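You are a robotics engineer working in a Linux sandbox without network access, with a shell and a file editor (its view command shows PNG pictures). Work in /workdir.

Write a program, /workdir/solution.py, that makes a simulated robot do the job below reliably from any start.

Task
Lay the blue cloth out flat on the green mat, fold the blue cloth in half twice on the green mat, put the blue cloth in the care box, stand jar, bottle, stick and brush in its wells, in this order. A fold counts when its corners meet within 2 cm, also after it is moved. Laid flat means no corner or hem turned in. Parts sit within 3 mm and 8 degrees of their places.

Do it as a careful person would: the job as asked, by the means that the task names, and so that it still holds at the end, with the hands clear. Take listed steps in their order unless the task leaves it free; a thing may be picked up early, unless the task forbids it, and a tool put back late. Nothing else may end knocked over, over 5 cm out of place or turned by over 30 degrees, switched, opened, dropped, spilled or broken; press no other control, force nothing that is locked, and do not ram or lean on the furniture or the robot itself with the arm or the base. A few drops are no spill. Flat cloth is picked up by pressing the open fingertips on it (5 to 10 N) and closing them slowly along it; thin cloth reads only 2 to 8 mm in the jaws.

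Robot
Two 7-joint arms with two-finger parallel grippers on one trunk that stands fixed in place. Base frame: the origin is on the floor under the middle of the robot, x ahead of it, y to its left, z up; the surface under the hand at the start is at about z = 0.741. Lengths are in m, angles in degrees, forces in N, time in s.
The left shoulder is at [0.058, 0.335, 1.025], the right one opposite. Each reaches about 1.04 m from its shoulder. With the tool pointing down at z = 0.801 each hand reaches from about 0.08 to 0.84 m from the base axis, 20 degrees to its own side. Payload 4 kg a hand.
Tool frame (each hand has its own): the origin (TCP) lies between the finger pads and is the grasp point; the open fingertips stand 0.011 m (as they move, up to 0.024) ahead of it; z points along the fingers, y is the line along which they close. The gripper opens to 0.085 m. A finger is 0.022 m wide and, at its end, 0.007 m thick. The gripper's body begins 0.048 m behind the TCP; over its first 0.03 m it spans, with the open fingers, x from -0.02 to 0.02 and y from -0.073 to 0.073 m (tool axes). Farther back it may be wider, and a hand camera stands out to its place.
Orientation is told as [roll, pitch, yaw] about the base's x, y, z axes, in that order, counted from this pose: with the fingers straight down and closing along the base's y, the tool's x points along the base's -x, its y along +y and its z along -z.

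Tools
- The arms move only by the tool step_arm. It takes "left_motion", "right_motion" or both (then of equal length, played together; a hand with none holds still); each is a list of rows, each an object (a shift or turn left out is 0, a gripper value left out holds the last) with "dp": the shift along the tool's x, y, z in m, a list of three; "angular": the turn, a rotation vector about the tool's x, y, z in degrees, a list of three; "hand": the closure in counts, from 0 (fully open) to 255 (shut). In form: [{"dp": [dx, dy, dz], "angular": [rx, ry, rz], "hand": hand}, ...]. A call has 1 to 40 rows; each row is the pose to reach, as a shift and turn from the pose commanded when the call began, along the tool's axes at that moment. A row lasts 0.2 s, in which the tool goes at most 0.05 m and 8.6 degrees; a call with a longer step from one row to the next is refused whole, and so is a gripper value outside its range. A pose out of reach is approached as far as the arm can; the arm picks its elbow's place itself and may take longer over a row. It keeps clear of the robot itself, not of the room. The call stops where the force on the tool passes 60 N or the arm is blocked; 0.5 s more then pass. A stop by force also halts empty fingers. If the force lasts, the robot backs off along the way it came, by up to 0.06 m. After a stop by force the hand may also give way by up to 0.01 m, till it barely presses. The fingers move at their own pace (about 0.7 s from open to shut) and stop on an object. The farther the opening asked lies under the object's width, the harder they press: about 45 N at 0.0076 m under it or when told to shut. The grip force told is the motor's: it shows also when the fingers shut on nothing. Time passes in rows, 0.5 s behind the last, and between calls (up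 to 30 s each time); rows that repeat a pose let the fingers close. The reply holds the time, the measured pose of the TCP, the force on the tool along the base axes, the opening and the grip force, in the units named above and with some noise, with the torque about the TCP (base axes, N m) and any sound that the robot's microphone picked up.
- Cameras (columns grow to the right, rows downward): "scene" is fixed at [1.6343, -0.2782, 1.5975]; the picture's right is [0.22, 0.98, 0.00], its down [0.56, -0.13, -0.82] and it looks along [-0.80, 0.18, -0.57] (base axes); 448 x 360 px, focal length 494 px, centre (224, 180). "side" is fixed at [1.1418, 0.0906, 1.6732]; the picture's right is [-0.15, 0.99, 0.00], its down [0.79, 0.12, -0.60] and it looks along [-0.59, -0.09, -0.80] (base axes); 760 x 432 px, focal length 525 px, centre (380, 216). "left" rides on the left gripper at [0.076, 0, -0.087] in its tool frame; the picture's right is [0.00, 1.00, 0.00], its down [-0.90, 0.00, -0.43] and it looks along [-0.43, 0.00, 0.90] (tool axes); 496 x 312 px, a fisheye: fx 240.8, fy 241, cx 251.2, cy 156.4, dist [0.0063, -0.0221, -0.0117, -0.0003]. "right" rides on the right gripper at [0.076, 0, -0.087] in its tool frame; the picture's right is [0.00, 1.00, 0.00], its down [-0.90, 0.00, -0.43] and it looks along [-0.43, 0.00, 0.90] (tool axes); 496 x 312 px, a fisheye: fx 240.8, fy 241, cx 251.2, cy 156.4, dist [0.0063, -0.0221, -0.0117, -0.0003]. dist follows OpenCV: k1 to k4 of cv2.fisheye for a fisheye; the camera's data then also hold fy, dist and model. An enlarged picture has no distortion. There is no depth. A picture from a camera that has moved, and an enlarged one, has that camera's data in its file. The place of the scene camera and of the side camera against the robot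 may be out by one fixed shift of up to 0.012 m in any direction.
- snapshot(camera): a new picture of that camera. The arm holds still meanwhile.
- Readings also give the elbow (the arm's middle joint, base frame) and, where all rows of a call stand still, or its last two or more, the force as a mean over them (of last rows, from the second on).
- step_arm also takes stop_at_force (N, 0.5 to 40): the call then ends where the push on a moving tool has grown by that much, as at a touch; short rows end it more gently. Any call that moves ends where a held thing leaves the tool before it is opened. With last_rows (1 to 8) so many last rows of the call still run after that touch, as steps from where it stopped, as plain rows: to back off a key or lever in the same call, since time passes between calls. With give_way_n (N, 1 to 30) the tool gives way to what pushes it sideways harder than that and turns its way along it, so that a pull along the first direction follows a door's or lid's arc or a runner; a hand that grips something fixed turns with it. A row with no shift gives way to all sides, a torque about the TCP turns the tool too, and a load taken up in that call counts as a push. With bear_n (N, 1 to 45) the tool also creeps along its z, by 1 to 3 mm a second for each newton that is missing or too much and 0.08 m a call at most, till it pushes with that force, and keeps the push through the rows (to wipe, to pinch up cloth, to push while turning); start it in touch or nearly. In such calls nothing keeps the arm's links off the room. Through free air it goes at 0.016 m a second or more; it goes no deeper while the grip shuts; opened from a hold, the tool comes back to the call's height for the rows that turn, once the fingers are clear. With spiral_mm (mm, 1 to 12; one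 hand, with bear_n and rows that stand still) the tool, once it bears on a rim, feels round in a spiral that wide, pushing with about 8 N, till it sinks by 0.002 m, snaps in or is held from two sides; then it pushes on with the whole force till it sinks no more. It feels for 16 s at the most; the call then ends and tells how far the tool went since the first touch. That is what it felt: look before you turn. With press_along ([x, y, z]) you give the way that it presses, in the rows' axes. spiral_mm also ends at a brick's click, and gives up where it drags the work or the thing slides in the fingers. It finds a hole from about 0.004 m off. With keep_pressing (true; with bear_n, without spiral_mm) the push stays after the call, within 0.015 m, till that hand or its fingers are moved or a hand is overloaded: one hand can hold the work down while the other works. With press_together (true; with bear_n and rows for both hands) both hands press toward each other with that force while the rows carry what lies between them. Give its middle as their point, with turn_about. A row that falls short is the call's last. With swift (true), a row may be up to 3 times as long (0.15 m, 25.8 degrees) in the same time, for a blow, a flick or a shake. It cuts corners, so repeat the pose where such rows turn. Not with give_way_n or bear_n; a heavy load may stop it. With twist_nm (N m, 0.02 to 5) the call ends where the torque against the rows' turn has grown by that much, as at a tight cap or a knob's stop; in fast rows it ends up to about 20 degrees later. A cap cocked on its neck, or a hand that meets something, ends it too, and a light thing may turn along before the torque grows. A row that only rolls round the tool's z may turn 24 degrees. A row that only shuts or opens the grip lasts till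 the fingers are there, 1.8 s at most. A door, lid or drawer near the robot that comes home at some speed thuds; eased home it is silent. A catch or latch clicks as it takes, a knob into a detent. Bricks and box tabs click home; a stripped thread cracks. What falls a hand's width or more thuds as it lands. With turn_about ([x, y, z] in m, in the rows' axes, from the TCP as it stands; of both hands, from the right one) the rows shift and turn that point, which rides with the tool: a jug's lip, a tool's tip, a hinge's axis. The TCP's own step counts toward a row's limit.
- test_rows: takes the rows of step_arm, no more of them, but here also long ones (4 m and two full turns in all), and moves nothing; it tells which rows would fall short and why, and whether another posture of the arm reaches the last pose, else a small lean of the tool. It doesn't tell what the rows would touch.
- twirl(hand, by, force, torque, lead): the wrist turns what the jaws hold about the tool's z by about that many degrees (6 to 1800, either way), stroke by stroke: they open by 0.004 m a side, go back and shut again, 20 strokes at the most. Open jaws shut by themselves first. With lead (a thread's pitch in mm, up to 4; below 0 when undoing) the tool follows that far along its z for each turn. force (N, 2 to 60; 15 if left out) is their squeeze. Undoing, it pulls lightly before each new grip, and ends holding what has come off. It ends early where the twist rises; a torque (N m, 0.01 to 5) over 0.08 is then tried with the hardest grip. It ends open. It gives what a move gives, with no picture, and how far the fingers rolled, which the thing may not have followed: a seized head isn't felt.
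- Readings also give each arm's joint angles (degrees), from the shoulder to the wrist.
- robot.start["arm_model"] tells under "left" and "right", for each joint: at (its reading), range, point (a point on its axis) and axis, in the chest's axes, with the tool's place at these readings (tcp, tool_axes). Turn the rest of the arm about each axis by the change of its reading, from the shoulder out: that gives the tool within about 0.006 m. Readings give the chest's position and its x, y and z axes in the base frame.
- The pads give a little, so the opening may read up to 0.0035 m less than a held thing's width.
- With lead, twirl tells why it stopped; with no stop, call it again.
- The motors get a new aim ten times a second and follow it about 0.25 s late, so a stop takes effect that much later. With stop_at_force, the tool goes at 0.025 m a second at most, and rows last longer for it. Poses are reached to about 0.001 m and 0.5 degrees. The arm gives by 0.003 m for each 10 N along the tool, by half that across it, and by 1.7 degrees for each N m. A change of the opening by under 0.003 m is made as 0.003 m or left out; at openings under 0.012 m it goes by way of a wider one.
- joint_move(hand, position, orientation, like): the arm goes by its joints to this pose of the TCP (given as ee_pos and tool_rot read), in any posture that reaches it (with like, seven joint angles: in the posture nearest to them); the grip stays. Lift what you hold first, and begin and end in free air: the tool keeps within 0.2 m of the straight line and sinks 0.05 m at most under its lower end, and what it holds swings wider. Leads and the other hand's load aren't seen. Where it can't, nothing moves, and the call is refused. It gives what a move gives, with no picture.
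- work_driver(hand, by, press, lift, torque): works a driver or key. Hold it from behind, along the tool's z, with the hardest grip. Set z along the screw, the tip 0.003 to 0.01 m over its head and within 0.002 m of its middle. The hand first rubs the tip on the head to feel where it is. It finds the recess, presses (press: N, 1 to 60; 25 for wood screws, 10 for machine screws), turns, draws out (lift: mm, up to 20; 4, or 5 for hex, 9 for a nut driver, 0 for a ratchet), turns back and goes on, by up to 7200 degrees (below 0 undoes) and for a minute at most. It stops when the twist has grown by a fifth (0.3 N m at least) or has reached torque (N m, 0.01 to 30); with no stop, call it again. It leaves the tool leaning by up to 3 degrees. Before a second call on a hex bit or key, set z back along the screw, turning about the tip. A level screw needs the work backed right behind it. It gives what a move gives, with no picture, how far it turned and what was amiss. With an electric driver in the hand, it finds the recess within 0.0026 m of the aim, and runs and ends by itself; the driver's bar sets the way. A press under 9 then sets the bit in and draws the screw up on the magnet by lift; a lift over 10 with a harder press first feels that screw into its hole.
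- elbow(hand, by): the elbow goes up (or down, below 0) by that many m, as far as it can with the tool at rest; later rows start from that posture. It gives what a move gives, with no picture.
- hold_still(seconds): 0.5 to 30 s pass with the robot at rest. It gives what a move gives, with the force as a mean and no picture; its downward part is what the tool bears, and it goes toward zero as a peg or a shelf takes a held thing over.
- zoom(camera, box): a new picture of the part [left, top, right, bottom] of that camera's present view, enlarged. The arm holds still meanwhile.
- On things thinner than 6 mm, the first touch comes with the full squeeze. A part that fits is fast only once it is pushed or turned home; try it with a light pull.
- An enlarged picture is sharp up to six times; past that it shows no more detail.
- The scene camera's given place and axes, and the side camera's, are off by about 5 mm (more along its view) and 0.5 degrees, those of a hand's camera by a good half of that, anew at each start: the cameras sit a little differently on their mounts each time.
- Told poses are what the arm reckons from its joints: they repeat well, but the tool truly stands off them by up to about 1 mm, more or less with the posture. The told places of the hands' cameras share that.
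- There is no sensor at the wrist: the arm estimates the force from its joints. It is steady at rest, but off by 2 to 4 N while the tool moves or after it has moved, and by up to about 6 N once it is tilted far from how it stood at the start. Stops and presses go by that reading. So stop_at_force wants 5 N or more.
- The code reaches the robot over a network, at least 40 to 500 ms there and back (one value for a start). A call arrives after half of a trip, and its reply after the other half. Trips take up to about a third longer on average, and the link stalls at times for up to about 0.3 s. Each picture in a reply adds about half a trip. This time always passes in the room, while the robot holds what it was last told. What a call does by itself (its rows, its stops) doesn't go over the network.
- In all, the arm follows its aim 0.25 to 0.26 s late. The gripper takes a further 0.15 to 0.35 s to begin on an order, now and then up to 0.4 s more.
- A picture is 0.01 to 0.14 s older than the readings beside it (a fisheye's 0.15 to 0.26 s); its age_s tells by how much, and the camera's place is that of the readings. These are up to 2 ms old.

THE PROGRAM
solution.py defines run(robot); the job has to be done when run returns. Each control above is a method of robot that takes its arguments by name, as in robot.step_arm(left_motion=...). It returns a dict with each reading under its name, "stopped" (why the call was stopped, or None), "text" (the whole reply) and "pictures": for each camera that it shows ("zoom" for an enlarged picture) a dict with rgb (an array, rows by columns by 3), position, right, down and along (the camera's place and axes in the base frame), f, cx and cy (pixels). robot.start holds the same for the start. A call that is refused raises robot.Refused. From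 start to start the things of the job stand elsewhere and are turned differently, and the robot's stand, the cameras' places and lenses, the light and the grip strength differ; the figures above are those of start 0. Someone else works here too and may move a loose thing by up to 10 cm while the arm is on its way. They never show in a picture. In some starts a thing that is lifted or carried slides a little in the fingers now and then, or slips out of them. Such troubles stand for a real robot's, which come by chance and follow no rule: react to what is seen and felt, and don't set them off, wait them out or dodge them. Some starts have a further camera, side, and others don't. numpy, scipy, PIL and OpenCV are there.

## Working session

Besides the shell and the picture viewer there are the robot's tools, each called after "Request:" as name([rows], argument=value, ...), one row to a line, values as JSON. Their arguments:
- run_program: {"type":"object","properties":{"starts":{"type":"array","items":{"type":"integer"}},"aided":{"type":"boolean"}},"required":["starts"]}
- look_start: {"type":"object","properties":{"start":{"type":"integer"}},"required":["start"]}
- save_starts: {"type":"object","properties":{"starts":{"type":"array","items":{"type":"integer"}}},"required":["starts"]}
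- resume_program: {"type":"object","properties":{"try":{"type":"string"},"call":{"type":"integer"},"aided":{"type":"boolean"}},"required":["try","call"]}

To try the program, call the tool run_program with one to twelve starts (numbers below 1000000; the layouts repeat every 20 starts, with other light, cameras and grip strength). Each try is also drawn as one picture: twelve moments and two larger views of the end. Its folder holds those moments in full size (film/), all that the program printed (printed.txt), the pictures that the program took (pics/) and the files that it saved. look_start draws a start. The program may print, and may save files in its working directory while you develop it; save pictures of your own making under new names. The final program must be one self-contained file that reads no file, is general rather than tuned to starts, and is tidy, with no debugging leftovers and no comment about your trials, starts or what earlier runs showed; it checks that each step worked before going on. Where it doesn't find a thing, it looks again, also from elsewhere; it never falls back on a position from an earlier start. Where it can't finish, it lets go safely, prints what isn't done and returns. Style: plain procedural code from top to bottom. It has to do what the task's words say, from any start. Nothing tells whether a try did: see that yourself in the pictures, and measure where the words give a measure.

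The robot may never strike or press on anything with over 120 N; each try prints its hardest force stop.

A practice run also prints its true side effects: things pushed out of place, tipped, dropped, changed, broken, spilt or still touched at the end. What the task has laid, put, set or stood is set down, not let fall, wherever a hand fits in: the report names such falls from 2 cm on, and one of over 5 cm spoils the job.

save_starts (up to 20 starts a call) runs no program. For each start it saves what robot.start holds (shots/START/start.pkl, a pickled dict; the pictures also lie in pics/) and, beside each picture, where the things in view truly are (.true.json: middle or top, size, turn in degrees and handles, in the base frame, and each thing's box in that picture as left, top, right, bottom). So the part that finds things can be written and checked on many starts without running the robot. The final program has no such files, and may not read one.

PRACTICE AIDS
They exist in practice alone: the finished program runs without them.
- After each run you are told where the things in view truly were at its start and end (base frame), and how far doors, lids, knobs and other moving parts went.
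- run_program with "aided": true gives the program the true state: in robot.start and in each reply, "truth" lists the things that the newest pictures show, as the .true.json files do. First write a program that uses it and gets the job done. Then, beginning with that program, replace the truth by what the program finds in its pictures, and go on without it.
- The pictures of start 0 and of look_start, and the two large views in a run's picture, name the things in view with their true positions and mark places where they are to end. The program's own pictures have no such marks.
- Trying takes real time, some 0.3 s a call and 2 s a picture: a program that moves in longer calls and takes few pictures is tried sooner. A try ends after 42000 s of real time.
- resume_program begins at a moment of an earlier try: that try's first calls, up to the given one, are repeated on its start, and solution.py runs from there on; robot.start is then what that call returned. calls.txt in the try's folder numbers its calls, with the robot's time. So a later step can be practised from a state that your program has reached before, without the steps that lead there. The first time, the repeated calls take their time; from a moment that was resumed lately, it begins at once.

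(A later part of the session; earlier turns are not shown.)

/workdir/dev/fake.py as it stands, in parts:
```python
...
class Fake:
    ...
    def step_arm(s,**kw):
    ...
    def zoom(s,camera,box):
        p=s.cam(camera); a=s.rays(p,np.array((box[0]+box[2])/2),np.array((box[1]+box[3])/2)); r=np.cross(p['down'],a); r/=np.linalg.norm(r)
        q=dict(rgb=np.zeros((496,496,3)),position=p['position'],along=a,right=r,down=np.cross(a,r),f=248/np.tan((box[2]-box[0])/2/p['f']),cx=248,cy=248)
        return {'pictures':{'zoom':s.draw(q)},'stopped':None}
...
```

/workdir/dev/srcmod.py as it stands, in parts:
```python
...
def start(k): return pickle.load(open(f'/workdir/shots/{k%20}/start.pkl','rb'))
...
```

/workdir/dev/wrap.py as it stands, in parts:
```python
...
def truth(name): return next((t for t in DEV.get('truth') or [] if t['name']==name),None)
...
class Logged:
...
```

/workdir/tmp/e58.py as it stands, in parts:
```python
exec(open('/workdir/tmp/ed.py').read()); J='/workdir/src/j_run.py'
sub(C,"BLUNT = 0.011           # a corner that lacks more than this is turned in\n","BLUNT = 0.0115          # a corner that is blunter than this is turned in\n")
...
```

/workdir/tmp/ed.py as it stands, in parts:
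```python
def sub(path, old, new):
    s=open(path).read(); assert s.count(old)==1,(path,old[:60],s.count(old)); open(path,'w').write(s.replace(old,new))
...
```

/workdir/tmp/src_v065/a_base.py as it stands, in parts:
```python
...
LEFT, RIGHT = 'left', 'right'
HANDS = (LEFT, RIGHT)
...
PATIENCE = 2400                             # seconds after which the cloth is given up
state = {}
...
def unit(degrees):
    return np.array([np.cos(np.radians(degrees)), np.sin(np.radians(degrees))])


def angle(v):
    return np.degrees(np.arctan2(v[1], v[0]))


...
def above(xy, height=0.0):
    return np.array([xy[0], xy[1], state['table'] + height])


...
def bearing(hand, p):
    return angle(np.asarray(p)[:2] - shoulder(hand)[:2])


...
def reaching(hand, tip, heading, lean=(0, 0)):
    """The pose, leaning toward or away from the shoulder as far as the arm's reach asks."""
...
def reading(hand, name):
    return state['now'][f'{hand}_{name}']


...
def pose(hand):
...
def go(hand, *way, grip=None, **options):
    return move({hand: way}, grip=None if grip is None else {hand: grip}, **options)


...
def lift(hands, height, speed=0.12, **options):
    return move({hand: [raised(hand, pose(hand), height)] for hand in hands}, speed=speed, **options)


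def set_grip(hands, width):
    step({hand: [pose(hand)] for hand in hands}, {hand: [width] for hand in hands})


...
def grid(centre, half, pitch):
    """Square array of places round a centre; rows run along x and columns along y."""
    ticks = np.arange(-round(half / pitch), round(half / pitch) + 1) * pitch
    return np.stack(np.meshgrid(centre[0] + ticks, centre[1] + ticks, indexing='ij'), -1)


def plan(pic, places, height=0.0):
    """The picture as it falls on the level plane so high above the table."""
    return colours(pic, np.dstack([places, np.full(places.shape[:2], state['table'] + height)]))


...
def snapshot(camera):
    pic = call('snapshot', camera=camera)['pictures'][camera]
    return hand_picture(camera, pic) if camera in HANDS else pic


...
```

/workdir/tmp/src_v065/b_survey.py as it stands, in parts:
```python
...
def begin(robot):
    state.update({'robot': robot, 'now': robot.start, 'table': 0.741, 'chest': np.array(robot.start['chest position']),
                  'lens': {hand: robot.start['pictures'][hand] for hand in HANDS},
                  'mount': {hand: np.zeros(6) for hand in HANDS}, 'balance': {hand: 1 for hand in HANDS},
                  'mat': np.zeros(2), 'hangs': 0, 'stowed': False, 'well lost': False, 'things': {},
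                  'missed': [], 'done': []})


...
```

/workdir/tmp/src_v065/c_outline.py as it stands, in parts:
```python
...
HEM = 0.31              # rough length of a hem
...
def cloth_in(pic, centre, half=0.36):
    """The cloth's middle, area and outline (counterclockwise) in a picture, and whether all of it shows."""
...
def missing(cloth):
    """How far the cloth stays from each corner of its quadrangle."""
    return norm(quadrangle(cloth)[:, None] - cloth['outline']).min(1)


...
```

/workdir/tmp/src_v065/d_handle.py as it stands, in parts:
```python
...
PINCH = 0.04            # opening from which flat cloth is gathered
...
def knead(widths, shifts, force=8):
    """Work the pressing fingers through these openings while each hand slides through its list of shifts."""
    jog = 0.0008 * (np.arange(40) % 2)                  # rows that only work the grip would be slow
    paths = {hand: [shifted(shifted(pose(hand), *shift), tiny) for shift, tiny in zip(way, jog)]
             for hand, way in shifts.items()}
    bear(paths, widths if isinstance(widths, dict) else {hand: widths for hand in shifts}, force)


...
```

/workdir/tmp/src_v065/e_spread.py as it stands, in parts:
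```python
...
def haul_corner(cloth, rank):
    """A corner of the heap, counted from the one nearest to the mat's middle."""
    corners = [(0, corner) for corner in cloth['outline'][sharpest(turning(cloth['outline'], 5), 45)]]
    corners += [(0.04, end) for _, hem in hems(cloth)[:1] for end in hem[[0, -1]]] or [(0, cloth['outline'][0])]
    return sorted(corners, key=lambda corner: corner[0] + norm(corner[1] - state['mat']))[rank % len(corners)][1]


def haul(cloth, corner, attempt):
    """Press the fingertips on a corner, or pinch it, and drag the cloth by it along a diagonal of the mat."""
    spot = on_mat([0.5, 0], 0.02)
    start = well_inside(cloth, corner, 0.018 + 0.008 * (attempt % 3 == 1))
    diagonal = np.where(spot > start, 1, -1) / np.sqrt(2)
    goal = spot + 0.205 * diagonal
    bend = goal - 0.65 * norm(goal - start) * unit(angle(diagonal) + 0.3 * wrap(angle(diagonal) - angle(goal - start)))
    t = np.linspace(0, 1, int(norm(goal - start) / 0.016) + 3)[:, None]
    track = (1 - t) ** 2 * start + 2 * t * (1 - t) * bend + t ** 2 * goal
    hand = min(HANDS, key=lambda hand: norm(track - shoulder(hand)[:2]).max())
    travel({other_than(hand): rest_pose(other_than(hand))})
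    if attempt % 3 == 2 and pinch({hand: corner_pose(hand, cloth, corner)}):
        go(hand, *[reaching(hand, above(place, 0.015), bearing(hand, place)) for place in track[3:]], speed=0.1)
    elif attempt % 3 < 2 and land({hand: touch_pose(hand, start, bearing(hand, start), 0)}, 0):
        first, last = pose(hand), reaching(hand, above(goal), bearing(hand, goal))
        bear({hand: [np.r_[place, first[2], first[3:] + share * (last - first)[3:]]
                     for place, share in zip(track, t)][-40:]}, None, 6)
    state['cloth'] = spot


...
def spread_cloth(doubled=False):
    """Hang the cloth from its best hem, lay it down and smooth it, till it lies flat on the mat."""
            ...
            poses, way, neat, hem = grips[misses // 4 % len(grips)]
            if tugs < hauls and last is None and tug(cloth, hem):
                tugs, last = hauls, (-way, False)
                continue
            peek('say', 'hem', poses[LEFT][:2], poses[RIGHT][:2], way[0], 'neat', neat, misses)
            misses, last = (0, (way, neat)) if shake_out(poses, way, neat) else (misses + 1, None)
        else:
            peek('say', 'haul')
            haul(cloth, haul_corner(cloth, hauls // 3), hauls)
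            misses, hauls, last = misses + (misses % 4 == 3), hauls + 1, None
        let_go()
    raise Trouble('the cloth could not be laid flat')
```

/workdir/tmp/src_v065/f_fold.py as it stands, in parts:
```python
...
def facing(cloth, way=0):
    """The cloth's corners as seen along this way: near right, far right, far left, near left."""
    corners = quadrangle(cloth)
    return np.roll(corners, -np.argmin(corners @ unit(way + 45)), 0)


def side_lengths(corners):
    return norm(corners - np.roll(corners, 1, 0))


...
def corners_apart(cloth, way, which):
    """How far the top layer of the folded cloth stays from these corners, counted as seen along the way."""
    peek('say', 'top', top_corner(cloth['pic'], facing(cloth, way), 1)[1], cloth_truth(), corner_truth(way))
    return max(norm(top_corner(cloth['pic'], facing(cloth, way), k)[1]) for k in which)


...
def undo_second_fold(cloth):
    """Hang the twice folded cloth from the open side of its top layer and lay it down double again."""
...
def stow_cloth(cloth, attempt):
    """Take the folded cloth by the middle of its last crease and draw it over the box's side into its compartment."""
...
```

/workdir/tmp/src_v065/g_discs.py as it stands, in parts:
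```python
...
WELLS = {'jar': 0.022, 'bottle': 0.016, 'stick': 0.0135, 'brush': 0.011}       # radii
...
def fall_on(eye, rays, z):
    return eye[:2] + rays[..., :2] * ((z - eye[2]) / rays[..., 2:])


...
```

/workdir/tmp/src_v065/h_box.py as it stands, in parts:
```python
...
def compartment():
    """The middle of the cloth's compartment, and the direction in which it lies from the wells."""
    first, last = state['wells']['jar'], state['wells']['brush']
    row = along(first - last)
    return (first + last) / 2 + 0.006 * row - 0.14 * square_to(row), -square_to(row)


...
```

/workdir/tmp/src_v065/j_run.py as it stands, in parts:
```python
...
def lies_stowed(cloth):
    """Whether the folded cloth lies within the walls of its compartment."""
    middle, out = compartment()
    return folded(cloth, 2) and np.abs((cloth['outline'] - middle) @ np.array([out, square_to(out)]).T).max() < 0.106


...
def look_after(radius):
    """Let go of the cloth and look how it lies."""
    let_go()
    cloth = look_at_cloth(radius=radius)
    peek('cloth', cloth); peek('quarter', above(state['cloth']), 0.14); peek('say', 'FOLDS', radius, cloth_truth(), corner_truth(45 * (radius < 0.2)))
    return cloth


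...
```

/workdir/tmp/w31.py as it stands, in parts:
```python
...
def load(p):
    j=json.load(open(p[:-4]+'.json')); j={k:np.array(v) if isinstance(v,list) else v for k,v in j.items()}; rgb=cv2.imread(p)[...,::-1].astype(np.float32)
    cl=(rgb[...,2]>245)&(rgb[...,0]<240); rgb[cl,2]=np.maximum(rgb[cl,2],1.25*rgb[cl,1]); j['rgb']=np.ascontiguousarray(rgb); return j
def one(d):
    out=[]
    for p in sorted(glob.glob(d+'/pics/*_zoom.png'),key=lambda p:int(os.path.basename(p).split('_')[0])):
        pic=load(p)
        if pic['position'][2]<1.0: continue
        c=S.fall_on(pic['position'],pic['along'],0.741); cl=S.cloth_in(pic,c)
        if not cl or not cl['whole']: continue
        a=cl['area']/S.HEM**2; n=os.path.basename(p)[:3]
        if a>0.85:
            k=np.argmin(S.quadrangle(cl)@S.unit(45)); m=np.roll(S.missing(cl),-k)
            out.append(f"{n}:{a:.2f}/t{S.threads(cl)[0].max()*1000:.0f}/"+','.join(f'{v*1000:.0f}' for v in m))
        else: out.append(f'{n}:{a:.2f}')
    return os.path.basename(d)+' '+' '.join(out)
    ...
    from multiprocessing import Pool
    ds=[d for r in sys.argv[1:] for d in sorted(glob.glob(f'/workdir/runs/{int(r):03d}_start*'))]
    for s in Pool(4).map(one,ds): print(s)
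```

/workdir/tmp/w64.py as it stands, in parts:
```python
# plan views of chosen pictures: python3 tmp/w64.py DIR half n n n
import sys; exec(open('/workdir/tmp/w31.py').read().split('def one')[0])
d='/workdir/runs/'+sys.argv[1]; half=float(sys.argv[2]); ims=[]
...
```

View /workdir/tmp/t.png

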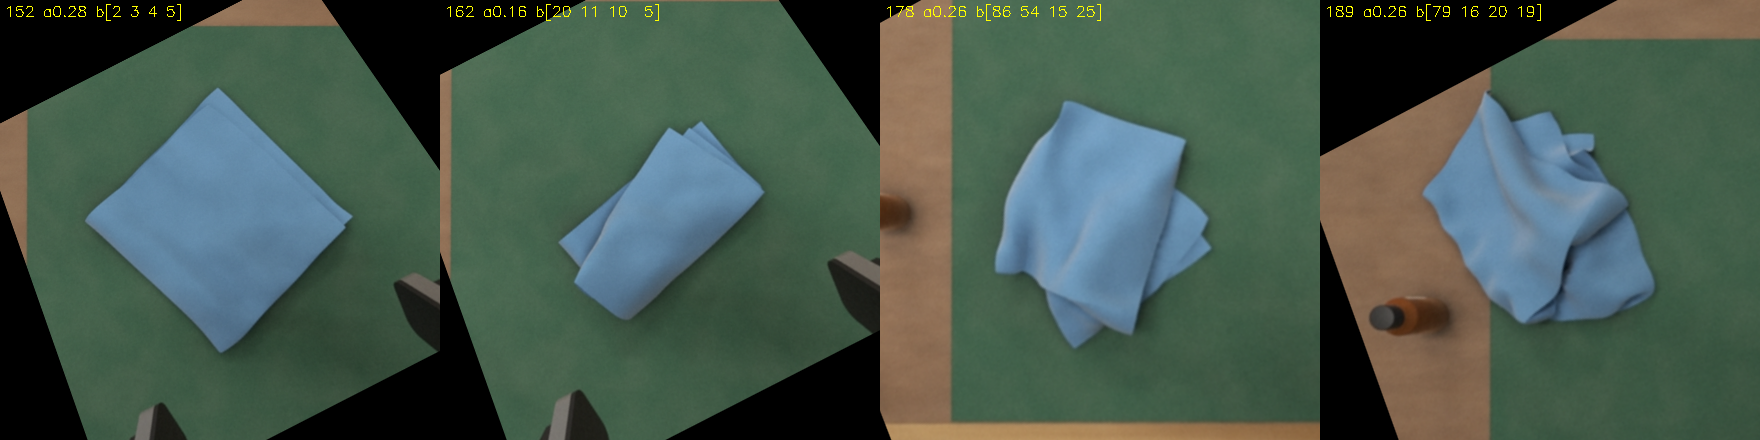

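```bash
cd /workdir; cat > tmp/w65.py <<'EOF'
# quarter checks in all final-build tries
import sys; exec(open('/workdir/tmp/w31.py').read().split('def one')[0])
cv2.setNumThreads(1)
def one(d):
    out=[]; on=False
    for p in sorted(glob.glob(d+'/pics/*_zoom.png'),key=lambda p:int(os.path.basename(p).split('_')[0])):
        j=json.load(open(p[:-4]+'.json'))
        if j['position'][2]<1.0: continue
        pic=load(p); c=S.fall_on(pic['position'],pic['along'],0.741); cl=S.cloth_in(pic,c)
        if not cl or not cl['whole']: continue
        a=cl['area']/S.HEM**2; n=os.path.basename(p).split('_')[0]
        if a>0.95: on=True
        if on and a<0.6:
            s=f'{a:.2f}'
            if 0.23<a<0.31 and prev>0.45 and prev<0.6:
                try: s=f"[{n} {s} side{np.abs(S.side_lengths(S.facing(cl))-S.HEM/2).max()*1000:.0f} mis{S.missing(cl).max()*1000:.0f} ap{S.corners_apart(cl,45,[1])*1000:.0f}]"
                except Exception as e: s+=repr(e)
            out.append(s)
        elif on and out and out[-1]!='|': out.append('|')
        prev=a
    return os.path.basename(d)+' '+' '.join(out)
from multiprocessing import Pool
ds=[d for r in sys.argv[1:] for d in sorted(glob.glob(f'/workdir/runs/{int(r):03d}_start*'))]
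for s in Pool(2).map(one,ds): print(s[:260])
EOF
time python3 tmp/w65.py 50 53 54 59 62 64 65; sed -n '/^def inner_hem/,/^def undo_second/p' src/f_fold.py
```

```text
050_start200 0.51 [150 0.27 side7 mis5 ap6] 0.27 0.26 0.26 0.26 0.26 0.26
050_start201 0.53 [138 0.27 side10 mis4 ap13] 0.27 0.27
050_start202 0.53 [141 0.28 side11 mis6 ap10] 0.28 0.27
050_start203 0.54 [135 0.28 side12 mis8 ap8] 0.28 0.27 0.27
050_start204 0.53 [136 0.28 side10 mis5 ap7] 0.28 0.27
050_start205 0.53 [149 0.28 side9 mis4 ap0] 0.27 0.27
050_start206 0.52 [134 0.27 side10 mis4 ap12] 0.27 0.27
050_start207 0.51 [132 0.27 side7 mis5 ap7] 0.26 0.26 0.27 0.27
050_start208 0.53 [135 0.27 side8 mis5 ap9] 0.27 0.26
050_start209 0.53 [138 0.28 side12 mis4 ap12] 0.28 0.27
050_start210 0.53 0.51 0.51 0.51 0.51 | 0.53 [289 0.28 side10 mis12 ap10] 0.28 0.27 0.27
050_start211 0.52 [133 0.27 side8 mis4 ap14] 0.27 0.27
053_start212 0.53 0.51 0.51 0.51 | 0.53 [224 0.28 side14 mis10 ap8] 0.28 0.27
053_start213 0.53 0.51 0.51 0.51 | 0.54 0.51 0.50 | 0.53 [373 0.28 side12 mis6 ap12] 0.27 0.27
053_start214 0.53 0.51 0.51 0.51 0.51 0.51 | 0.53 [240 0.28 side10 mis5 ap5] 0.28 0.27
053_start215 0.54 0.52 0.52 0.52 | 0.55 [318 0.29 side16 mis4 ap6] 0.28 0.27
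053_start216 0.53 0.49 0.49 0.49 0.49 | 0.53 0.50 0.50 0.50 0.50 | 0.53 [366 0.28 side13 mis5 ap16] 0.27 0.26
053_start217 0.53 0.50 0.50 | 0.54 [214 0.28 side11 mis5 ap0] 0.28 0.27
053_start218 0.51 [155 0.27 side10 mis9 ap12] 0.27 0.26 0.26
053_start219 0.53 [364 0.28 side11 mis8 ap5] 0.28 0.27 0.27
053_start220 0.51 [177 0.26 side7 mis3 ap11] 0.26 0.26
053_start221 0.51 0.50 0.50 | 0.52 [268 0.28 side12 mis7 ap13] 0.27 0.27
053_start222 0.51 0.51 | 0.51 [194 0.26 side8 mis11 ap5] 0.26 0.26
053_start223 0.52 [141 0.27 side8 mis5 ap9] 0.27 0.27
054_start224 0.52 [141 0.27 side11 mis3 ap13] 0.27 0.27
054_start225 0.53 [135 0.28 side11 mis6 ap14] 0.27 0.27
054_start226 0.52 [135 0.27 side9 mis5 ap10] 0.27 0.27 0.27 0.27 0.27 0.27
054_start227 0.53 [145 0.28 side13 mis7 ap9] 0.27 0.27
054_start228 0.55 [144 0.29 side13 mis5 ap7] 0.29 0.28 0.28
054_start229 0.53 [141 0.28 side11 mis4 ap10] 0.28 0.27
054_start230 0.52 [159 0.27 side10 mis6 ap7] 0.27 0.27
054_start231 0.51 0.51 | 0.52 [200 0.27 side8 mis12 ap9] 0.27 0.26
054_start232 0.53 [135 0.28 side10 mis5 ap7] 0.27 0.27 0.27 0.26
054_start233 0.53 0.51 0.51 0.51 | 0.53 [231 0.29 side17 mis10 ap18] 0.22 0.19 0.26 0.23 0.23 0.36 | 0.52 [410 0.27 side9 mis5 ap7] 0.27 0.27 0.27
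054_start234 0.51 0.51 | 0.52 0.52 | 0.51 [535 0.27 side8 mis4 ap12] 0.27 0.26 0.26 0.26
054_start239 0.53 0.54 | 0.53 [200 0.27 side8 mis4 ap8] 0.27 0.27
059_start240 0.53 [150 0.28 side13 mis5 ap11] 0.27 0.27
059_start241 0.51 [174 0.27 side7 mis5 ap7] 0.27 0.26
059_start242 0.53 [137 0.28 side14 mis11 ap13] 0.28 0.27
059_start243 0.51 0.49 0.49 0.49 0.49 0.50 | 0.51 0.48 0.48 0.49 0.49 0.49 | 0.51 [333 0.27 side7 mis12 ap6] 0.26 0.26
059_start244 0.51 [138 0.27 side7 mis3 ap11] 0.27 0.26
059_start245 0.55 [136 0.29 side14 mis3 ap9] 0.28 0.27
059_start246 0.53 [137 0.28 side11 mis7 ap12] 0.27 0.27
059_start247 0.52 [143 0.27 side7 mis6 ap5] 0.27 0.27 0.27 0.27 0.27 0.27
059_start248 0.54 [201 0.28 side10 mis5 ap9] 0.28 0.28 0.27 0.27 0.27 0.27
059_start249 0.54 [141 0.28 side12 mis8 ap8] 0.28 0.27
059_start250 0.52 [134 0.27 side9 mis4 ap8] 0.27 0.26
059_start251 0.53 [132 0.28 side13 mis6 ap13] 0.28 0.28
062_start252 0.54 0.51 0.51 0.50 | 0.54 0.51 0.51 0.50 | 0.54 [422 0.29 side20 mis15 ap12] 0.28 0.27
062_start253 0.53 [138 0.28 side10 mis4 ap6] 0.28 0.27 0.27
062_start254 0.51 [150 0.26 side6 mis14 ap7] 0.26 0.26
062_start255 0.54 [143 0.29 side13 mis5 ap7] 0.28 0.28 0.28 0.27
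062_start256 0.54 [154 0.28 side11 mis9 ap0] 0.27 0.27
062_start257 0.53 [161 0.28 side10 mis5 ap0] 0.28 0.27
062_start258 0.53 [136 0.28 side16 mis4 ap13] 0.28 0.27
062_start259 0.52 [138 0.27 side8 mis6 ap8] 0.27 0.27 0.27 0.26 0.27 0.23 0.27
062_start260 0.51 0.49 0.49 | 0.52 [313 0.27 side10 mis3 ap8] 0.27 0.26 0.26 0.26
062_start261 0.53 [140 0.28 side18 mis10 ap15] 0.28 0.27
062_start262 0.52 [133 0.28 side10 mis4 ap10] 0.28 0.27
062_start263 0.53 0.52 0.52 0.51 | 0.54 [242 0.28 side11 mis8 ap7] 0.28 0.28
064_start264 0.51 0.49 0.49 0.49 0.49 0.49 | 0.51 [233 0.27 side8 mis7 ap4] 0.26 0.26
064_start265 0.52 [137 0.27 side9 mis6 ap10] 0.27 0.27
064_start266 0.50 [136 0.26 side6 mis4 ap12] 0.26 0.26
064_start267 0.53 [164 0.28 side10 mis4 ap9] 0.28 0.27
064_start268 0.52 0.52 | 0.52 [202 0.27 side9 mis7 ap10] 0.27 0.27
064_start269 0.52 [181 0.27 side10 mis5 ap11] 0.27 0.26
064_start270 0.52 [166 0.27 side9 mis12 ap11] 0.26 0.26
064_start274 0.54 [148 0.29 side15 mis6 ap11] 0.28 0.28
064_start275 0.53 [136 0.28 side10 mis3 ap8] 0.27 0.27 0.27 0.27 0.27 0.25
064_start279 0.54 [138 0.29 side12 mis6 ap9] 0.28 0.28
064_start280 0.53 0.50 0.50 0.50 | 0.53 [266 0.28 side18 mis14 ap11] 0.28 0.27 0.27
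064_start281 0.52 [146 0.27 side11 mis8 ap0] 0.27 0.27
065_start271 0.51 [133 0.26 side8 mis7 ap12] 0.27 0.26
065_start272 0.51 0.48 0.48 0.48 0.48 | 0.51 [236 0.27 side7 mis5 ap10] 0.26 0.26
065_start273 0.52 [155 0.27 side8 mis4 ap8] 0.27 0.27
065_start275 0.53 [134 0.28 side10 mis6 ap5] 0.27 0.27
065_start276 0.53 [140 0.28 side12 mis4 ap10] 0.28 0.27
065_start277 0.54 [135 0.28 side12 mis4 ap10] 0.28 0.28
065_start278 0.54 [152 0.28 side12 mis4 ap14] 0.16 0.26 0.26 0.31 0.37 0.46 0.59 | 0.53 [375 0.28 side11 mis6 ap0] 0.27 0.26
065_start282 0.52 0.49 0.49 0.49 0.49 0.49 | 0.52 [265 0.27 side13 mis14 ap15] 0.20 0.21 0.24 0.23 0.38 0.37 0.38 0.30 0.35 0.38 0.43 0.50 0.39 0.39 |
065_start283 0.52 [134 0.27 side6 mis5 ap12] 0.27 0.26 0.26 0.26 0.26 0.26
065_start284 0.51 [185 0.27 side7 mis11 ap13] 0.26 0.26
065_start289 0.55 [138 0.29 side15 mis5 ap8] 0.29 0.28
065_start295 0.52 0.49 0.49 0.49 | 0.51 [323 0.27 side7 mis6 ap4] 0.26 0.26
def inner_hem(pic, corner, side, inward):
    """Distance and slope, against one side of a corner, of the innermost hem that shows as a dark line."""
    depths, runs = np.arange(-0.006, 0.056, 0.0005), np.arange(0.02, 0.07, 0.001)
    slopes, dark = np.linspace(-0.24, 0.24, 17), []
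    for slope in slopes:
        strip = plan(pic, corner + depths[:, None, None] * inward + runs[:, None] * (side + slope * inward))
        shade = ndimage.gaussian_filter(np.log(strip[..., 1] + 10), (1.5, 3))
        groove = np.minimum(np.roll(shade, 6, 0), np.roll(shade, -6, 0)) - shade
        on_cloth = ndimage.minimum_filter1d(blue(strip), 15, axis=0, mode='constant')
        dark.append(np.clip(groove * on_cloth, -0.02, 0.02).mean(1))
    best = np.max(dark, 0)
    found = np.nonzero((best > 0.006 + 0.1 * depths) & (best == ndimage.maximum_filter1d(best, 13)))[0]
    return (depths[found[-1]], slopes[np.argmax(dark, 0)[found[-1]]]) if len(found) else (0, 0)


def top_corner(pic, corners, k):
    """The top layer's corner at an open corner of the folded cloth, and the way from it to the lower ones."""
    sides = np.array([along(corners[j] - corners[k]) for j in (k - 1, k + 1)])
    (a, m), (b, n) = inner_hem(pic, corners[k], *sides), inner_hem(pic, corners[k], *sides[::-1])
    gap = -np.linalg.solve([[-m, 1], [1, -n]], [a, b]) @ sides
    return corners[k] - gap, gap


def corners_apart(cloth, way, which):
    """How far the top layer of the folded cloth stays from these corners, counted as seen along the way."""
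    peek('say', 'top', top_corner(cloth['pic'], facing(cloth, way), 1)[1], cloth_truth(), corner_truth(way))
    return max(norm(top_corner(cloth['pic'], facing(cloth, way), k)[1]) for k in which)


def take_open_side(cloth, inset):
    """Pinch the top of the twice folded cloth at both ends of its open side; tells whether the hands have just that."""
    corners = facing(cloth, 45)
    line = along(corners[2] - corners[1])
    ends = corners[2] - inset * line, top_corner(cloth['pic'], corners, 1)[0] + 0.017 * line
    left, right = (well_inside(cloth, end + 0.04 * square_to(line), 0.015) for end in ends)
    heading = angle(-line)
    choices = [{LEFT: touch_pose(LEFT, left, heading, lean=lean), RIGHT: touch_pose(RIGHT, right, heading + turn)}
               for lean in (28, 34, 40) for turn in (0, 15, 30)]
    choices = [poses for poses in choices if apart(poses)]
    return len(choices) > 0 and pinch(choices[0]) and max(reading(hand, 'grip_width') for hand in HANDS) < 0.0046


def undo_second_fold(cloth):
real	0m50.909s
user	1m12.220s
sys	0m11.328s
```

```bash
cd /workdir; cat dev/x7.py; cat dev/mk.sh; sed -n '/^def lift/,/^$/p;/^def set_grip/,/^$/p' src/a_base.py; cat > solution.py <<'EOF'
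def run(robot):
    def show(r): print(r['right_grip_width'], r['right_grip_force'], r['right_ee_pos'], r['right_contact_force'], r.get('stopped'))
    show(robot.start)
    robot.snapshot(camera='right')
    for dz in (0.002, 0.003, 0.005):
        show(robot.step_arm(right_motion=[{'dp': [0, 0, -dz]}] * 2))
    robot.snapshot(camera='right')
EOF
```

```text
def resume(robot):
    R=Logged(robot); R.start=dict(robot.start,pictures={c:robot.snapshot(camera=c)['pictures'][c] for c in ('scene',*HANDS)}); DEV['pics']=dict(R.start['pictures'])
    begin(R); state['hung by']=np.zeros(2); survey_mat(); survey_box(); find_cloth()
def corners_mm(): return np.round((np.array(truth('blue cloth')['own_corners'])-[0,0,0.74])*1000).astype(int).tolist()
def job():
    state['hangs']=1
    cloth=look_at_cloth(); print('BEFORE',np.round(bluntness(cloth)*1e3),corners_mm())
    cloth=spread_cloth(); state['hung by']=unit(0); print('FLAT',state['now']['time'],state['hangs'],cloth_truth(),np.round(bluntness(cloth)*1e3),corners_mm())
    cloth,good=make_double(cloth,0); print('DOUBLE',good,cloth_truth(),corners_mm())
    if good: cloth,good=make_quarter(cloth); print('QUARTER',good,cloth_truth(),corners_mm())
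    if good: cloth,good=box_cloth(cloth); print('BOX',good,cloth_truth(),corners_mm())
def run(robot):
    try: resume(robot); job()
    except Exception as e:
        import traceback; print('CRASH',state['now']['time'],traceback.format_exc()[-500:])
#!/bin/bash
# dev/mk.sh devfile : practice build
cd /workdir; cat src/*.py dev/wrap.py $1 > solution.py; python3 -m py_compile solution.py && wc -l solution.py; date
def lift(hands, height, speed=0.12, **options):
    return move({hand: [raised(hand, pose(hand), height)] for hand in hands}, speed=speed, **options)

def set_grip(hands, width):
    step({hand: [pose(hand)] for hand in hands}, {hand: [width] for hand in hands})
```

Request:
resume_program(try="065_start278", call=130)

```text
start 278: the program ran to its end; ended at 259 s after 5 calls; force stops 0; side effects: care cloth is still touched; picture: runs/066_start278/film.png
truly, at the start (base frame, m): blue cloth middle [0.674, 0.253, 0.756], its own corners [[0.553, 0.274, 0.741], [0.65, 0.244, 0.741], [0.796, 0.306, 0.741], [0.668, 0.153, 0.741]], 27% lying open; green mat top [0.56, -0.1, 0.741], turned -90.0 degrees; care box top [0.565, -0.445, 0.746], turned -90.0 degrees; polish jar middle [0.523, 0.321, 0.763], turned 146.0 degrees; dip bottle middle [0.53, 0.16, 0.777], turned 143.0 degrees; rouge stick middle [0.449, 0.273, 0.769], turned 174.0 degrees; dusting brush middle [0.38, 0.194, 0.777], turned -115.0 degrees; walnut care box middle [0.53, -0.445, 0.755], turned -90.0 degrees
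truly, at the end (base frame, m): blue cloth middle [0.606, -0.053, 0.747], its own corners [[0.713, -0.055, 0.745], [0.698, -0.046, 0.748], [0.707, -0.061, 0.742], [0.709, -0.054, 0.742]], 23% lying open; green mat top [0.56, -0.1, 0.741], turned -90.0 degrees; care box top [0.565, -0.445, 0.746], turned -90.0 degrees; polish jar middle [0.523, 0.321, 0.763], turned 146.0 degrees; dip bottle middle [0.53, 0.16, 0.777], turned 143.0 degrees; rouge stick middle [0.449, 0.273, 0.769], turned 174.0 degrees; dusting brush middle [0.38, 0.194, 0.777], turned -115.0 degrees; walnut care box middle [0.53, -0.445, 0.755], turned -90.0 degrees
0.0137 21.6 [0.5709, -0.0899, 0.7665] [0.0, 0.1, 6.7] None
0.0137 22.1 [0.5707, -0.09, 0.7666] [0.9, 0.8, 3.5] None
0.0133 21.2 [0.5695, -0.09, 0.7681] [0.4, 1.2, -0.8] None
0.0133 21.9 [0.5693, -0.0907, 0.773] [-0.5, 0.5, -1.2] None
```

```bash
cd /workdir; cp tmp/solution_v065.py solution.py
```

```text
(no output)
```

```bash
cd /workdir; cat runs/0[3-6]*/printed.txt | grep -o "nip 0\.[0-9]*" | awk '{printf "%.0f\n",$2*1000}' | sort -n | uniq -c | tr '\n' ';'; echo; ls runs/066_start278/pics | tail -6; grep -n "holding(\|0\.012" src/*.py | grep -v "^src/[gi]_" | cut -c1-170; python3 - <<'EOF'
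import cv2,glob,numpy as np
f=sorted(glob.glob('/workdir/runs/066_start278/pics/*_right.png'))[-2:]
cv2.imwrite('/workdir/tmp/t.png',np.hstack([cv2.resize(cv2.imread(p)[60:,100:400],None,fx=2,fy=2) for p in f]))
EOF
```

```text
161_right.json
161_right.png
165_right.json
165_right.png
src/a_base.py:280:def holding(hand):
src/a_base.py:282:    return 0.0009 < reading(hand, 'grip_width') < 0.012
src/a_base.py:329:            (0.012, width / 2 - 0.001, end), (0.012, width / 2 + 0.009, end), (0.015, width / 2 + 0.022, end - 0.04),
src/c_outline.py:125:    band = hem[5:-5, None] + np.arange(0.012, 0.075, 0.002)[:, None] * square_to(along(hem[-1] - hem[0]))
src/d_handle.py:28:    pads = [(s * 0.007 - heel) * unit(heading) + t * (PINCH / 2 + 0.012) * unit(heading + 90)
src/d_handle.py:100:    if max(reading(hand, 'grip_width') for hand in hands) > 0.012:
src/d_handle.py:112:    return all(holding(hand) for hand in hands)
src/d_handle.py:130:    q = touch_pose(hand, crease + 0.012 * inward, angle(inward) - 90)
src/d_handle.py:138:    return holding(hand)
src/d_handle.py:143:    full = [hand for hand in HANDS if reading(hand, 'grip_width') < 0.012]
src/d_handle.py:145:    laden = [hand for hand in full if holding(hand)]
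src/d_handle.py:153:        move({hand: [reaching(hand, above(pose(hand), 0.012), pose(hand)[3], pose(hand)[4:])] for hand in full},
src/e_spread.py:90:    carry(hold, (end - 0.15 * back, 0.6 * depth, 0), (end - back, 0.012, 0), speed=0.06)
src/f_fold.py:39:            empty = [hand for hand in HANDS if not holding(hand)]
src/f_fold.py:108:    thick = holding(RIGHT) and reading(RIGHT, 'grip_width') > BOTH_LAYERS - 0.0001 * state['hangs']
src/f_fold.py:128:    if not holding(LEFT):
src/f_fold.py:237:    if not holding(RIGHT):
src/j_run.py:96:            set_grip([hand], reading(hand, 'grip_width') + 0.012)
```

View /workdir/tmp/t.png

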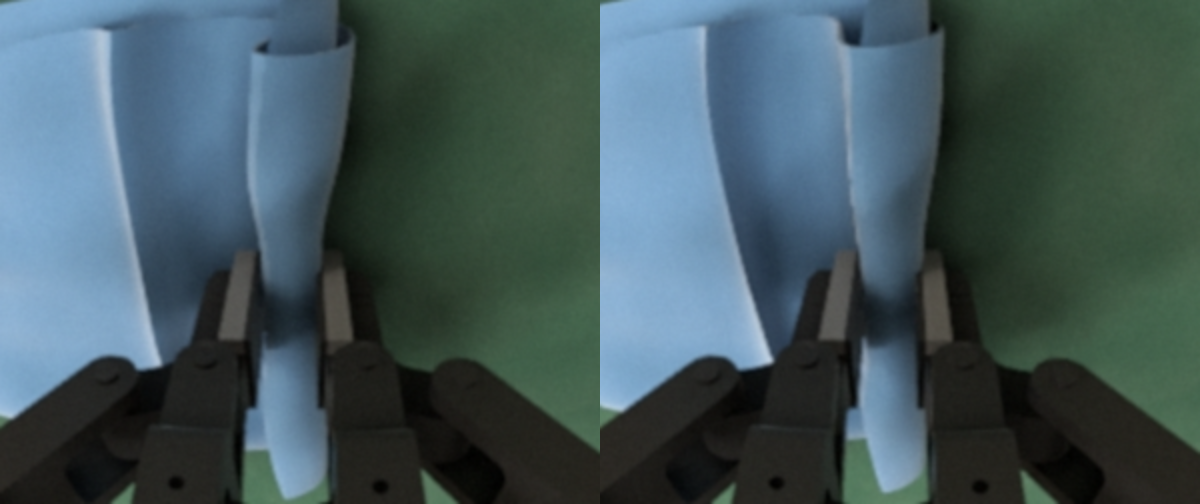

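```bash
cd /workdir; python3 - <<'EOF'
exec(open('/workdir/tmp/ed.py').read())
A='/workdir/src/a_base.py'; D='/workdir/src/d_handle.py'
sub(A,'''def holding(hand):
    """Whether the fingers are shut on cloth."""
    return 0.0009 < reading(hand, 'grip_width') < 0.012''','''def closed(hand):
    """Whether the fingers are shut, or squeeze no more than a wad of cloth."""
    return reading(hand, 'grip_width') < (0.02 if reading(hand, 'grip_force') > 10 else 0.012)


def holding(hand):
    """Whether the fingers are shut on cloth."""
    return closed(hand) and reading(hand, 'grip_width') > 0.0009''')
sub(D,"if reading(hand, 'grip_width') < 0.012]","if closed(hand)]")
EOF
sed -n 1,16p src/b_survey.py; cat > dev/x8.py <<'EOF'
def corners_mm(): return np.round((np.array(truth('blue cloth')['own_corners'])-[0,0,0.74])*1000).astype(int).tolist()
def resume(robot):
    R=Logged(robot); R.start=dict(robot.start,pictures={c:robot.snapshot(camera=c)['pictures'][c] for c in ('scene',*HANDS)}); DEV['pics']=dict(R.start['pictures'])
    begin(R); state.update({'hung by':np.zeros(2),'table':0.741,'mat':np.array([0.56,-0.1]),'mat size':0.21,'cloth':np.array([0.6,-0.06])})
    state['wells']={n:np.array([0.565-0.139,-0.445+d]) for n,d in zip(WELLS,(0.0709,0.0125,-0.0373,-0.0819))}
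def run(robot):
    global nip, facing
    resume(robot); old=nip,facing
    nip=lambda *a:holding(RIGHT)
    facing=lambda *a:np.array([[0,0],unit(-45)*0,unit(-45)*0,[0,0]])+np.array([0,1,1,0])[:,None]*unit(-45)*0.15
    way=pose(RIGHT)[3]+90; print('heading',pose(RIGHT)[3])
    facing=lambda *a:np.array([0,1,1,0])[:,None]*unit(way)*0.15
    print('stow',stow_cloth(None,0)); nip,facing=old
    cloth=look_after(0.16); print(lies_stowed(cloth),corners_apart(cloth, angle(compartment()[1]) + 90, [1]),corners_mm())
EOF
bash dev/mk.sh dev/x8.py
```

```text
# ---------------------------------------------------------------- the mat and the cameras' mounts

MAT_GREEN = np.array([86, 124, 99])         # the hand cameras' colours are scaled to show the mat so


def begin(robot):
    state.update({'robot': robot, 'now': robot.start, 'table': 0.741, 'chest': np.array(robot.start['chest position']),
                  'lens': {hand: robot.start['pictures'][hand] for hand in HANDS},
                  'mount': {hand: np.zeros(6) for hand in HANDS}, 'balance': {hand: 1 for hand in HANDS},
                  'mat': np.zeros(2), 'hangs': 0, 'stowed': False, 'well lost': False, 'things': {},
                  'missed': [], 'done': []})


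def find_mat(pics):
    """Middle, turn and half side of the mat, from whatever the pictures show of it."""
2094 solution.py
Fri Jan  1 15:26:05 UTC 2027
```

Request:
resume_program(try="065_start278", call=130, aided=true)

```text
start 278: the program ran to its end; ended at 272 s after 13 calls; force stops 0; side effects: none; picture: runs/067_start278/film.png
truly, at the start (base frame, m): blue cloth middle [0.674, 0.253, 0.756], its own corners [[0.553, 0.274, 0.741], [0.65, 0.244, 0.741], [0.796, 0.306, 0.741], [0.668, 0.153, 0.741]], 27% lying open; green mat top [0.56, -0.1, 0.741], turned -90.0 degrees; care box top [0.565, -0.445, 0.746], turned -90.0 degrees; polish jar middle [0.523, 0.321, 0.763], turned 146.0 degrees; dip bottle middle [0.53, 0.16, 0.777], turned 143.0 degrees; rouge stick middle [0.449, 0.273, 0.769], turned 174.0 degrees; dusting brush middle [0.38, 0.194, 0.777], turned -115.0 degrees; walnut care box middle [0.53, -0.445, 0.755], turned -90.0 degrees
truly, at the end (base frame, m): blue cloth middle [0.567, -0.459, 0.749], its own corners [[0.644, -0.381, 0.749], [0.627, -0.382, 0.752], [0.644, -0.39, 0.747], [0.639, -0.386, 0.747]], 26% lying open; green mat top [0.56, -0.1, 0.741], turned -90.0 degrees; care box top [0.565, -0.445, 0.746], turned -90.0 degrees; polish jar middle [0.523, 0.321, 0.763], turned 146.0 degrees; dip bottle middle [0.53, 0.16, 0.777], turned 143.0 degrees; rouge stick middle [0.449, 0.273, 0.769], turned 174.0 degrees; dusting brush middle [0.38, 0.194, 0.777], turned -115.0 degrees; walnut care box middle [0.53, -0.445, 0.755], turned -90.0 degrees
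heading -44.09703206853407
stow True
True 0.0 [[644, -381, 9], [627, -382, 12], [644, -390, 7], [639, -386, 7]]
```

```bash
cd /workdir; cp tmp/solution_v065.py solution.py
```

```text
(no output)
```

```bash
cd /workdir; python3 - <<'EOF'
s=open('dev/x8.py').read(); s=s[:s.index('def run(robot)')]
s+='''
SHOTS=[]
def shot(tag):
    r=state['robot']; r=getattr(r,'robot',getattr(r,'r',r))
    p=RAW[0].zoom(camera='scene',box=[110,90,350,330])['pictures']['zoom']['rgb']; im=np.ascontiguousarray(cv2.resize(p,(400,400))[...,::-1])
    cv2.putText(im,tag+' %.1f %.1f'%tuple(1000*reading(h,'grip_width') for h in HANDS),(4,16),0,0.55,(0,255,255)); SHOTS.append(im)
    ims=SHOTS+[0*im]*(-len(SHOTS)%4); cv2.imwrite('sheet.png',np.vstack([np.hstack(ims[i:i+4]) for i in range(0,len(ims),4)]))
RAW=[]
def spy(name):
    f=globals()[name]
    def g(*a,**k):
        r=f(*a,**k); shot(name); return r
    globals()[name]=g
def loosen():
    knead(np.linspace(0.014, PINCH + 0.02, 8), {RIGHT: np.outer(np.linspace(0,0.025,8),unit(225))}, 5); lift([RIGHT],0.07)
    return look_after(0.15)
'''
open('dev/x8base.py','w').write(s)
open('dev/x9.py','w').write(s+'''
def run(robot):
    RAW.append(robot); resume(robot); cloth=loosen(); shot('start'); print(corners_mm())
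    for n in ('take_open_side','carry','swing','let_go'): spy(n)
    undo_second_fold(cloth); cloth=look_after(0.21); print(cloth['area']/HEM**2,corners_mm())
''')
EOF
bash dev/mk.sh dev/x9.py
```

```text
2106 solution.py
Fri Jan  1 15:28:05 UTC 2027
```

Request:
resume_program(try="065_start278", call=130, aided=true)

```text
start 278: the program ran to its end; ended at 323 s after 43 calls; force stops 0; side effects: none; picture: runs/068_start278/film.png
truly, at the start (base frame, m): blue cloth middle [0.674, 0.253, 0.756], its own corners [[0.553, 0.274, 0.741], [0.65, 0.244, 0.741], [0.796, 0.306, 0.741], [0.668, 0.153, 0.741]], 27% lying open; green mat top [0.56, -0.1, 0.741], turned -90.0 degrees; care box top [0.565, -0.445, 0.746], turned -90.0 degrees; polish jar middle [0.523, 0.321, 0.763], turned 146.0 degrees; dip bottle middle [0.53, 0.16, 0.777], turned 143.0 degrees; rouge stick middle [0.449, 0.273, 0.769], turned 174.0 degrees; dusting brush middle [0.38, 0.194, 0.777], turned -115.0 degrees; walnut care box middle [0.53, -0.445, 0.755], turned -90.0 degrees
truly, at the end (base frame, m): blue cloth middle [0.505, -0.062, 0.75], its own corners [[0.505, -0.006, 0.745], [0.621, 0.003, 0.743], [0.55, -0.21, 0.745], [0.446, -0.214, 0.748]], 44% lying open; green mat top [0.56, -0.1, 0.741], turned -90.0 degrees; care box top [0.565, -0.445, 0.746], turned -90.0 degrees; polish jar middle [0.523, 0.321, 0.763], turned 146.0 degrees; dip bottle middle [0.53, 0.16, 0.777], turned 143.0 degrees; rouge stick middle [0.449, 0.273, 0.769], turned 174.0 degrees; dusting brush middle [0.38, 0.194, 0.777], turned -115.0 degrees; walnut care box middle [0.53, -0.445, 0.755], turned -90.0 degrees
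[[714, -55, 5], [700, -46, 8], [708, -61, 2], [710, -54, 2]]
  ! 278.8 pinch/lift stopped in row 2 (left hand): the held thing left the tool; the comman 
0.4624557752341311 [[505, -6, 5], [621, 3, 3], [550, -210, 5], [446, -214, 8]]
```

```bash
cd /workdir; cp tmp/solution_v065.py solution.py; cp $(ls -d runs/* | tail -1)/sheet.png tmp/t.png
```

```text
(no output)
```

View /workdir/tmp/t.png

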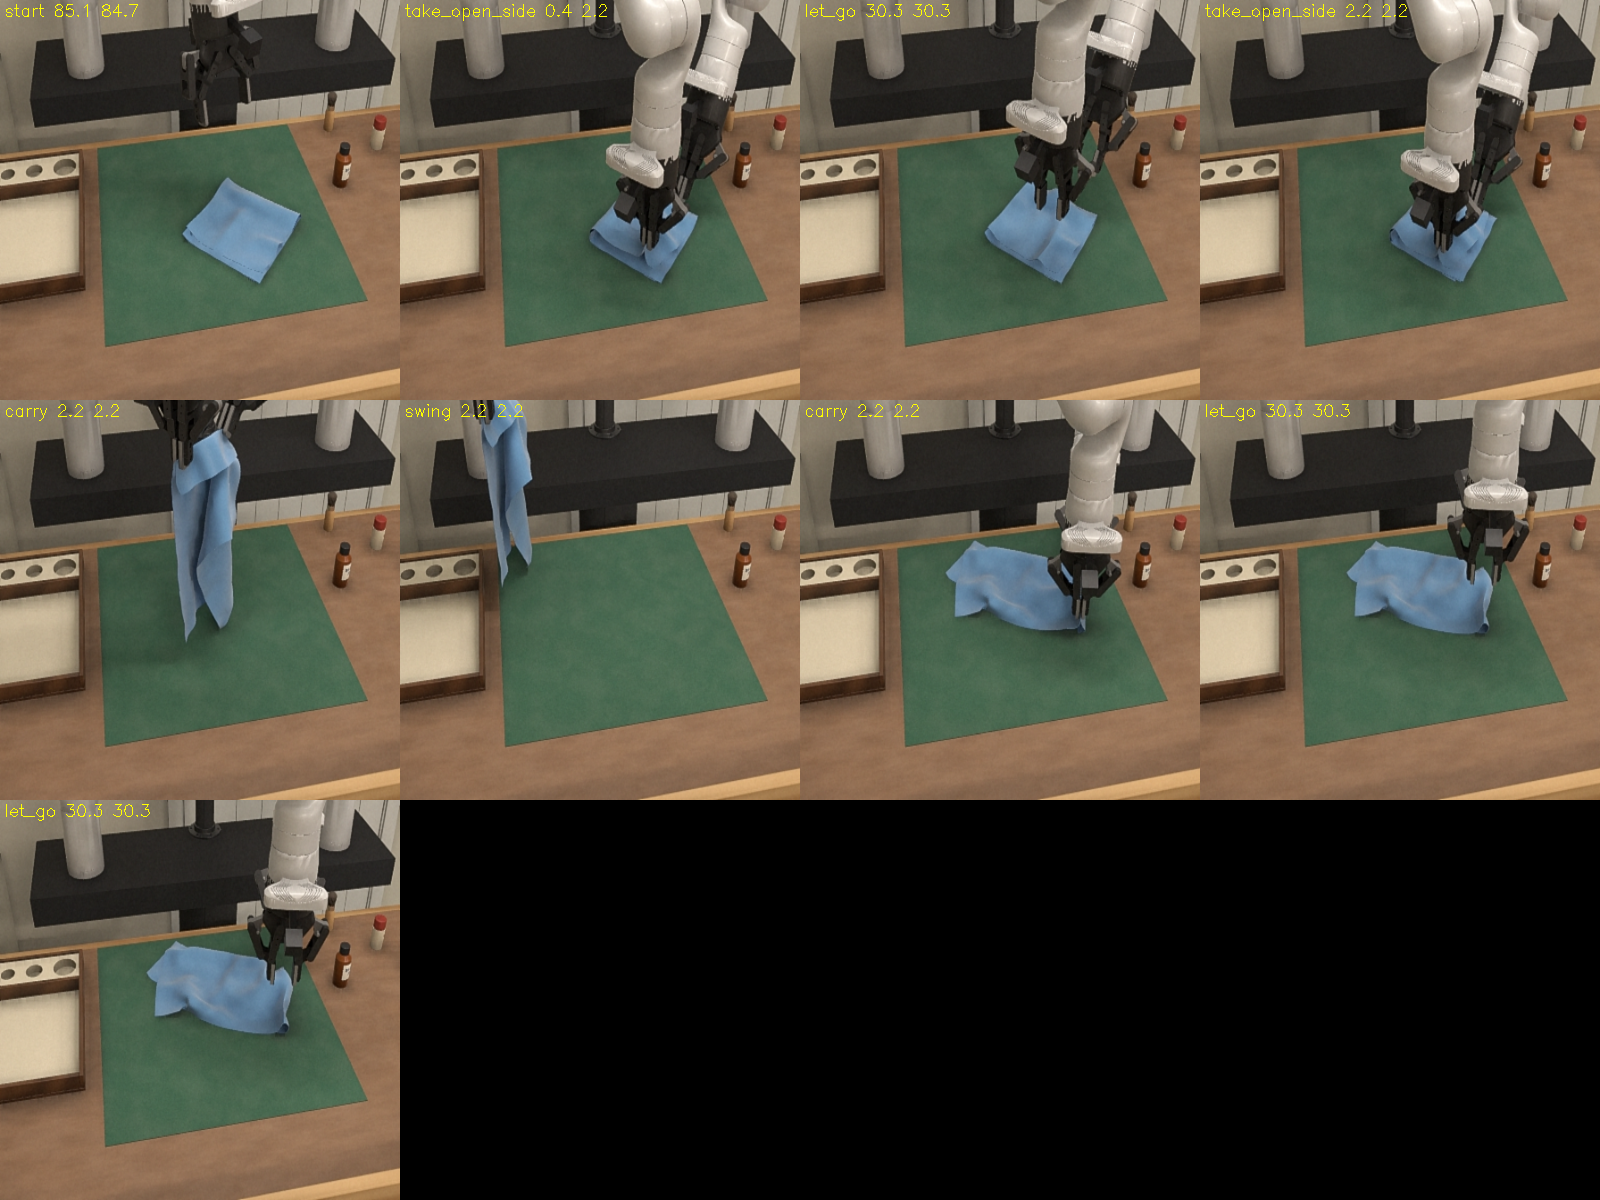

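```bash
cd /workdir; rm -rf tmp/src_v067; cp -r src tmp/src_v067; python3 - <<'EOF'
exec(open('/workdir/tmp/ed.py').read())
E='/workdir/src/e_spread.py'
sub(E,'''"""Press the fingertips on a corner, or pinch it, and drag the cloth by it along a diagonal of the mat."""''','''"""Drag the cloth along a diagonal of the mat by pressing on a corner, or hang it from there and lay it out so."""''')
sub(E,'''        go(hand, *[reaching(hand, above(place, 0.015), bearing(hand, place)) for place in track[3:]], speed=0.1)
''','''        places, heights = spot + np.outer([-0.1, -0.14, 0.04, 0.205], diagonal), (0.3, 0.38, 0.16, 0.015)
        go(hand, *[reaching(hand, above(place, z), bearing(hand, place)) for place, z in zip(places, heights)],
           speed=0.12)
''')
sub(E,"haul(cloth, haul_corner(cloth, hauls // 3), hauls)","haul(cloth, haul_corner(cloth, hauls // 3), hauls + 2 * doubled)")
s=open('dev/x8base.py').read()
s+='''
def plans():
    f=look_at_cloth
    def g(*a,**k):
        c=f(*a,**k); v=np.ascontiguousarray(np.clip(plan(c['pic'],grid(state['mat'],0.25,0.25/150)),0,255).astype(np.uint8)[::-1,::-1,::-1])[:300,:300].copy()
        cv2.putText(v,'%d a%.2f %s'%(state['now']['time'],c['area']/HEM**2,LAST[0]),(4,16),0,0.5,(0,255,255)); SHOTS.append(v); LAST[0]=''
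        ims=SHOTS+[0*v]*(-len(SHOTS)%5); cv2.imwrite('sheet.png',np.vstack([np.hstack(ims[i:i+5]) for i in range(0,len(ims),5)])); return c
    globals()['look_at_cloth']=g
    for name in ('haul','shake_out','tug'):
        def h(*a,f=globals()[name],name=name):
            LAST[0]=name+(str(a[2]%3) if name=='haul' else ''); return f(*a)
        globals()[name]=h
LAST=['']
def run(robot):
    global PATIENCE
    RAW.append(robot); resume(robot); plans(); PATIENCE=560
    WAD
    try: spread_cloth(doubled=True); print('FLAT',state['now']['time'])
    except Trouble as e: print(e)
'''
open('dev/x10.py','w').write(s.replace('WAD',"lift([RIGHT],0.1); set_grip([RIGHT],0.05)"))
open('dev/x11.py','w').write(s.replace('WAD',"loosen()"))
EOF
bash dev/mk.sh dev/x11.py
```

```text
2122 solution.py
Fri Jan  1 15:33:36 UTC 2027
```

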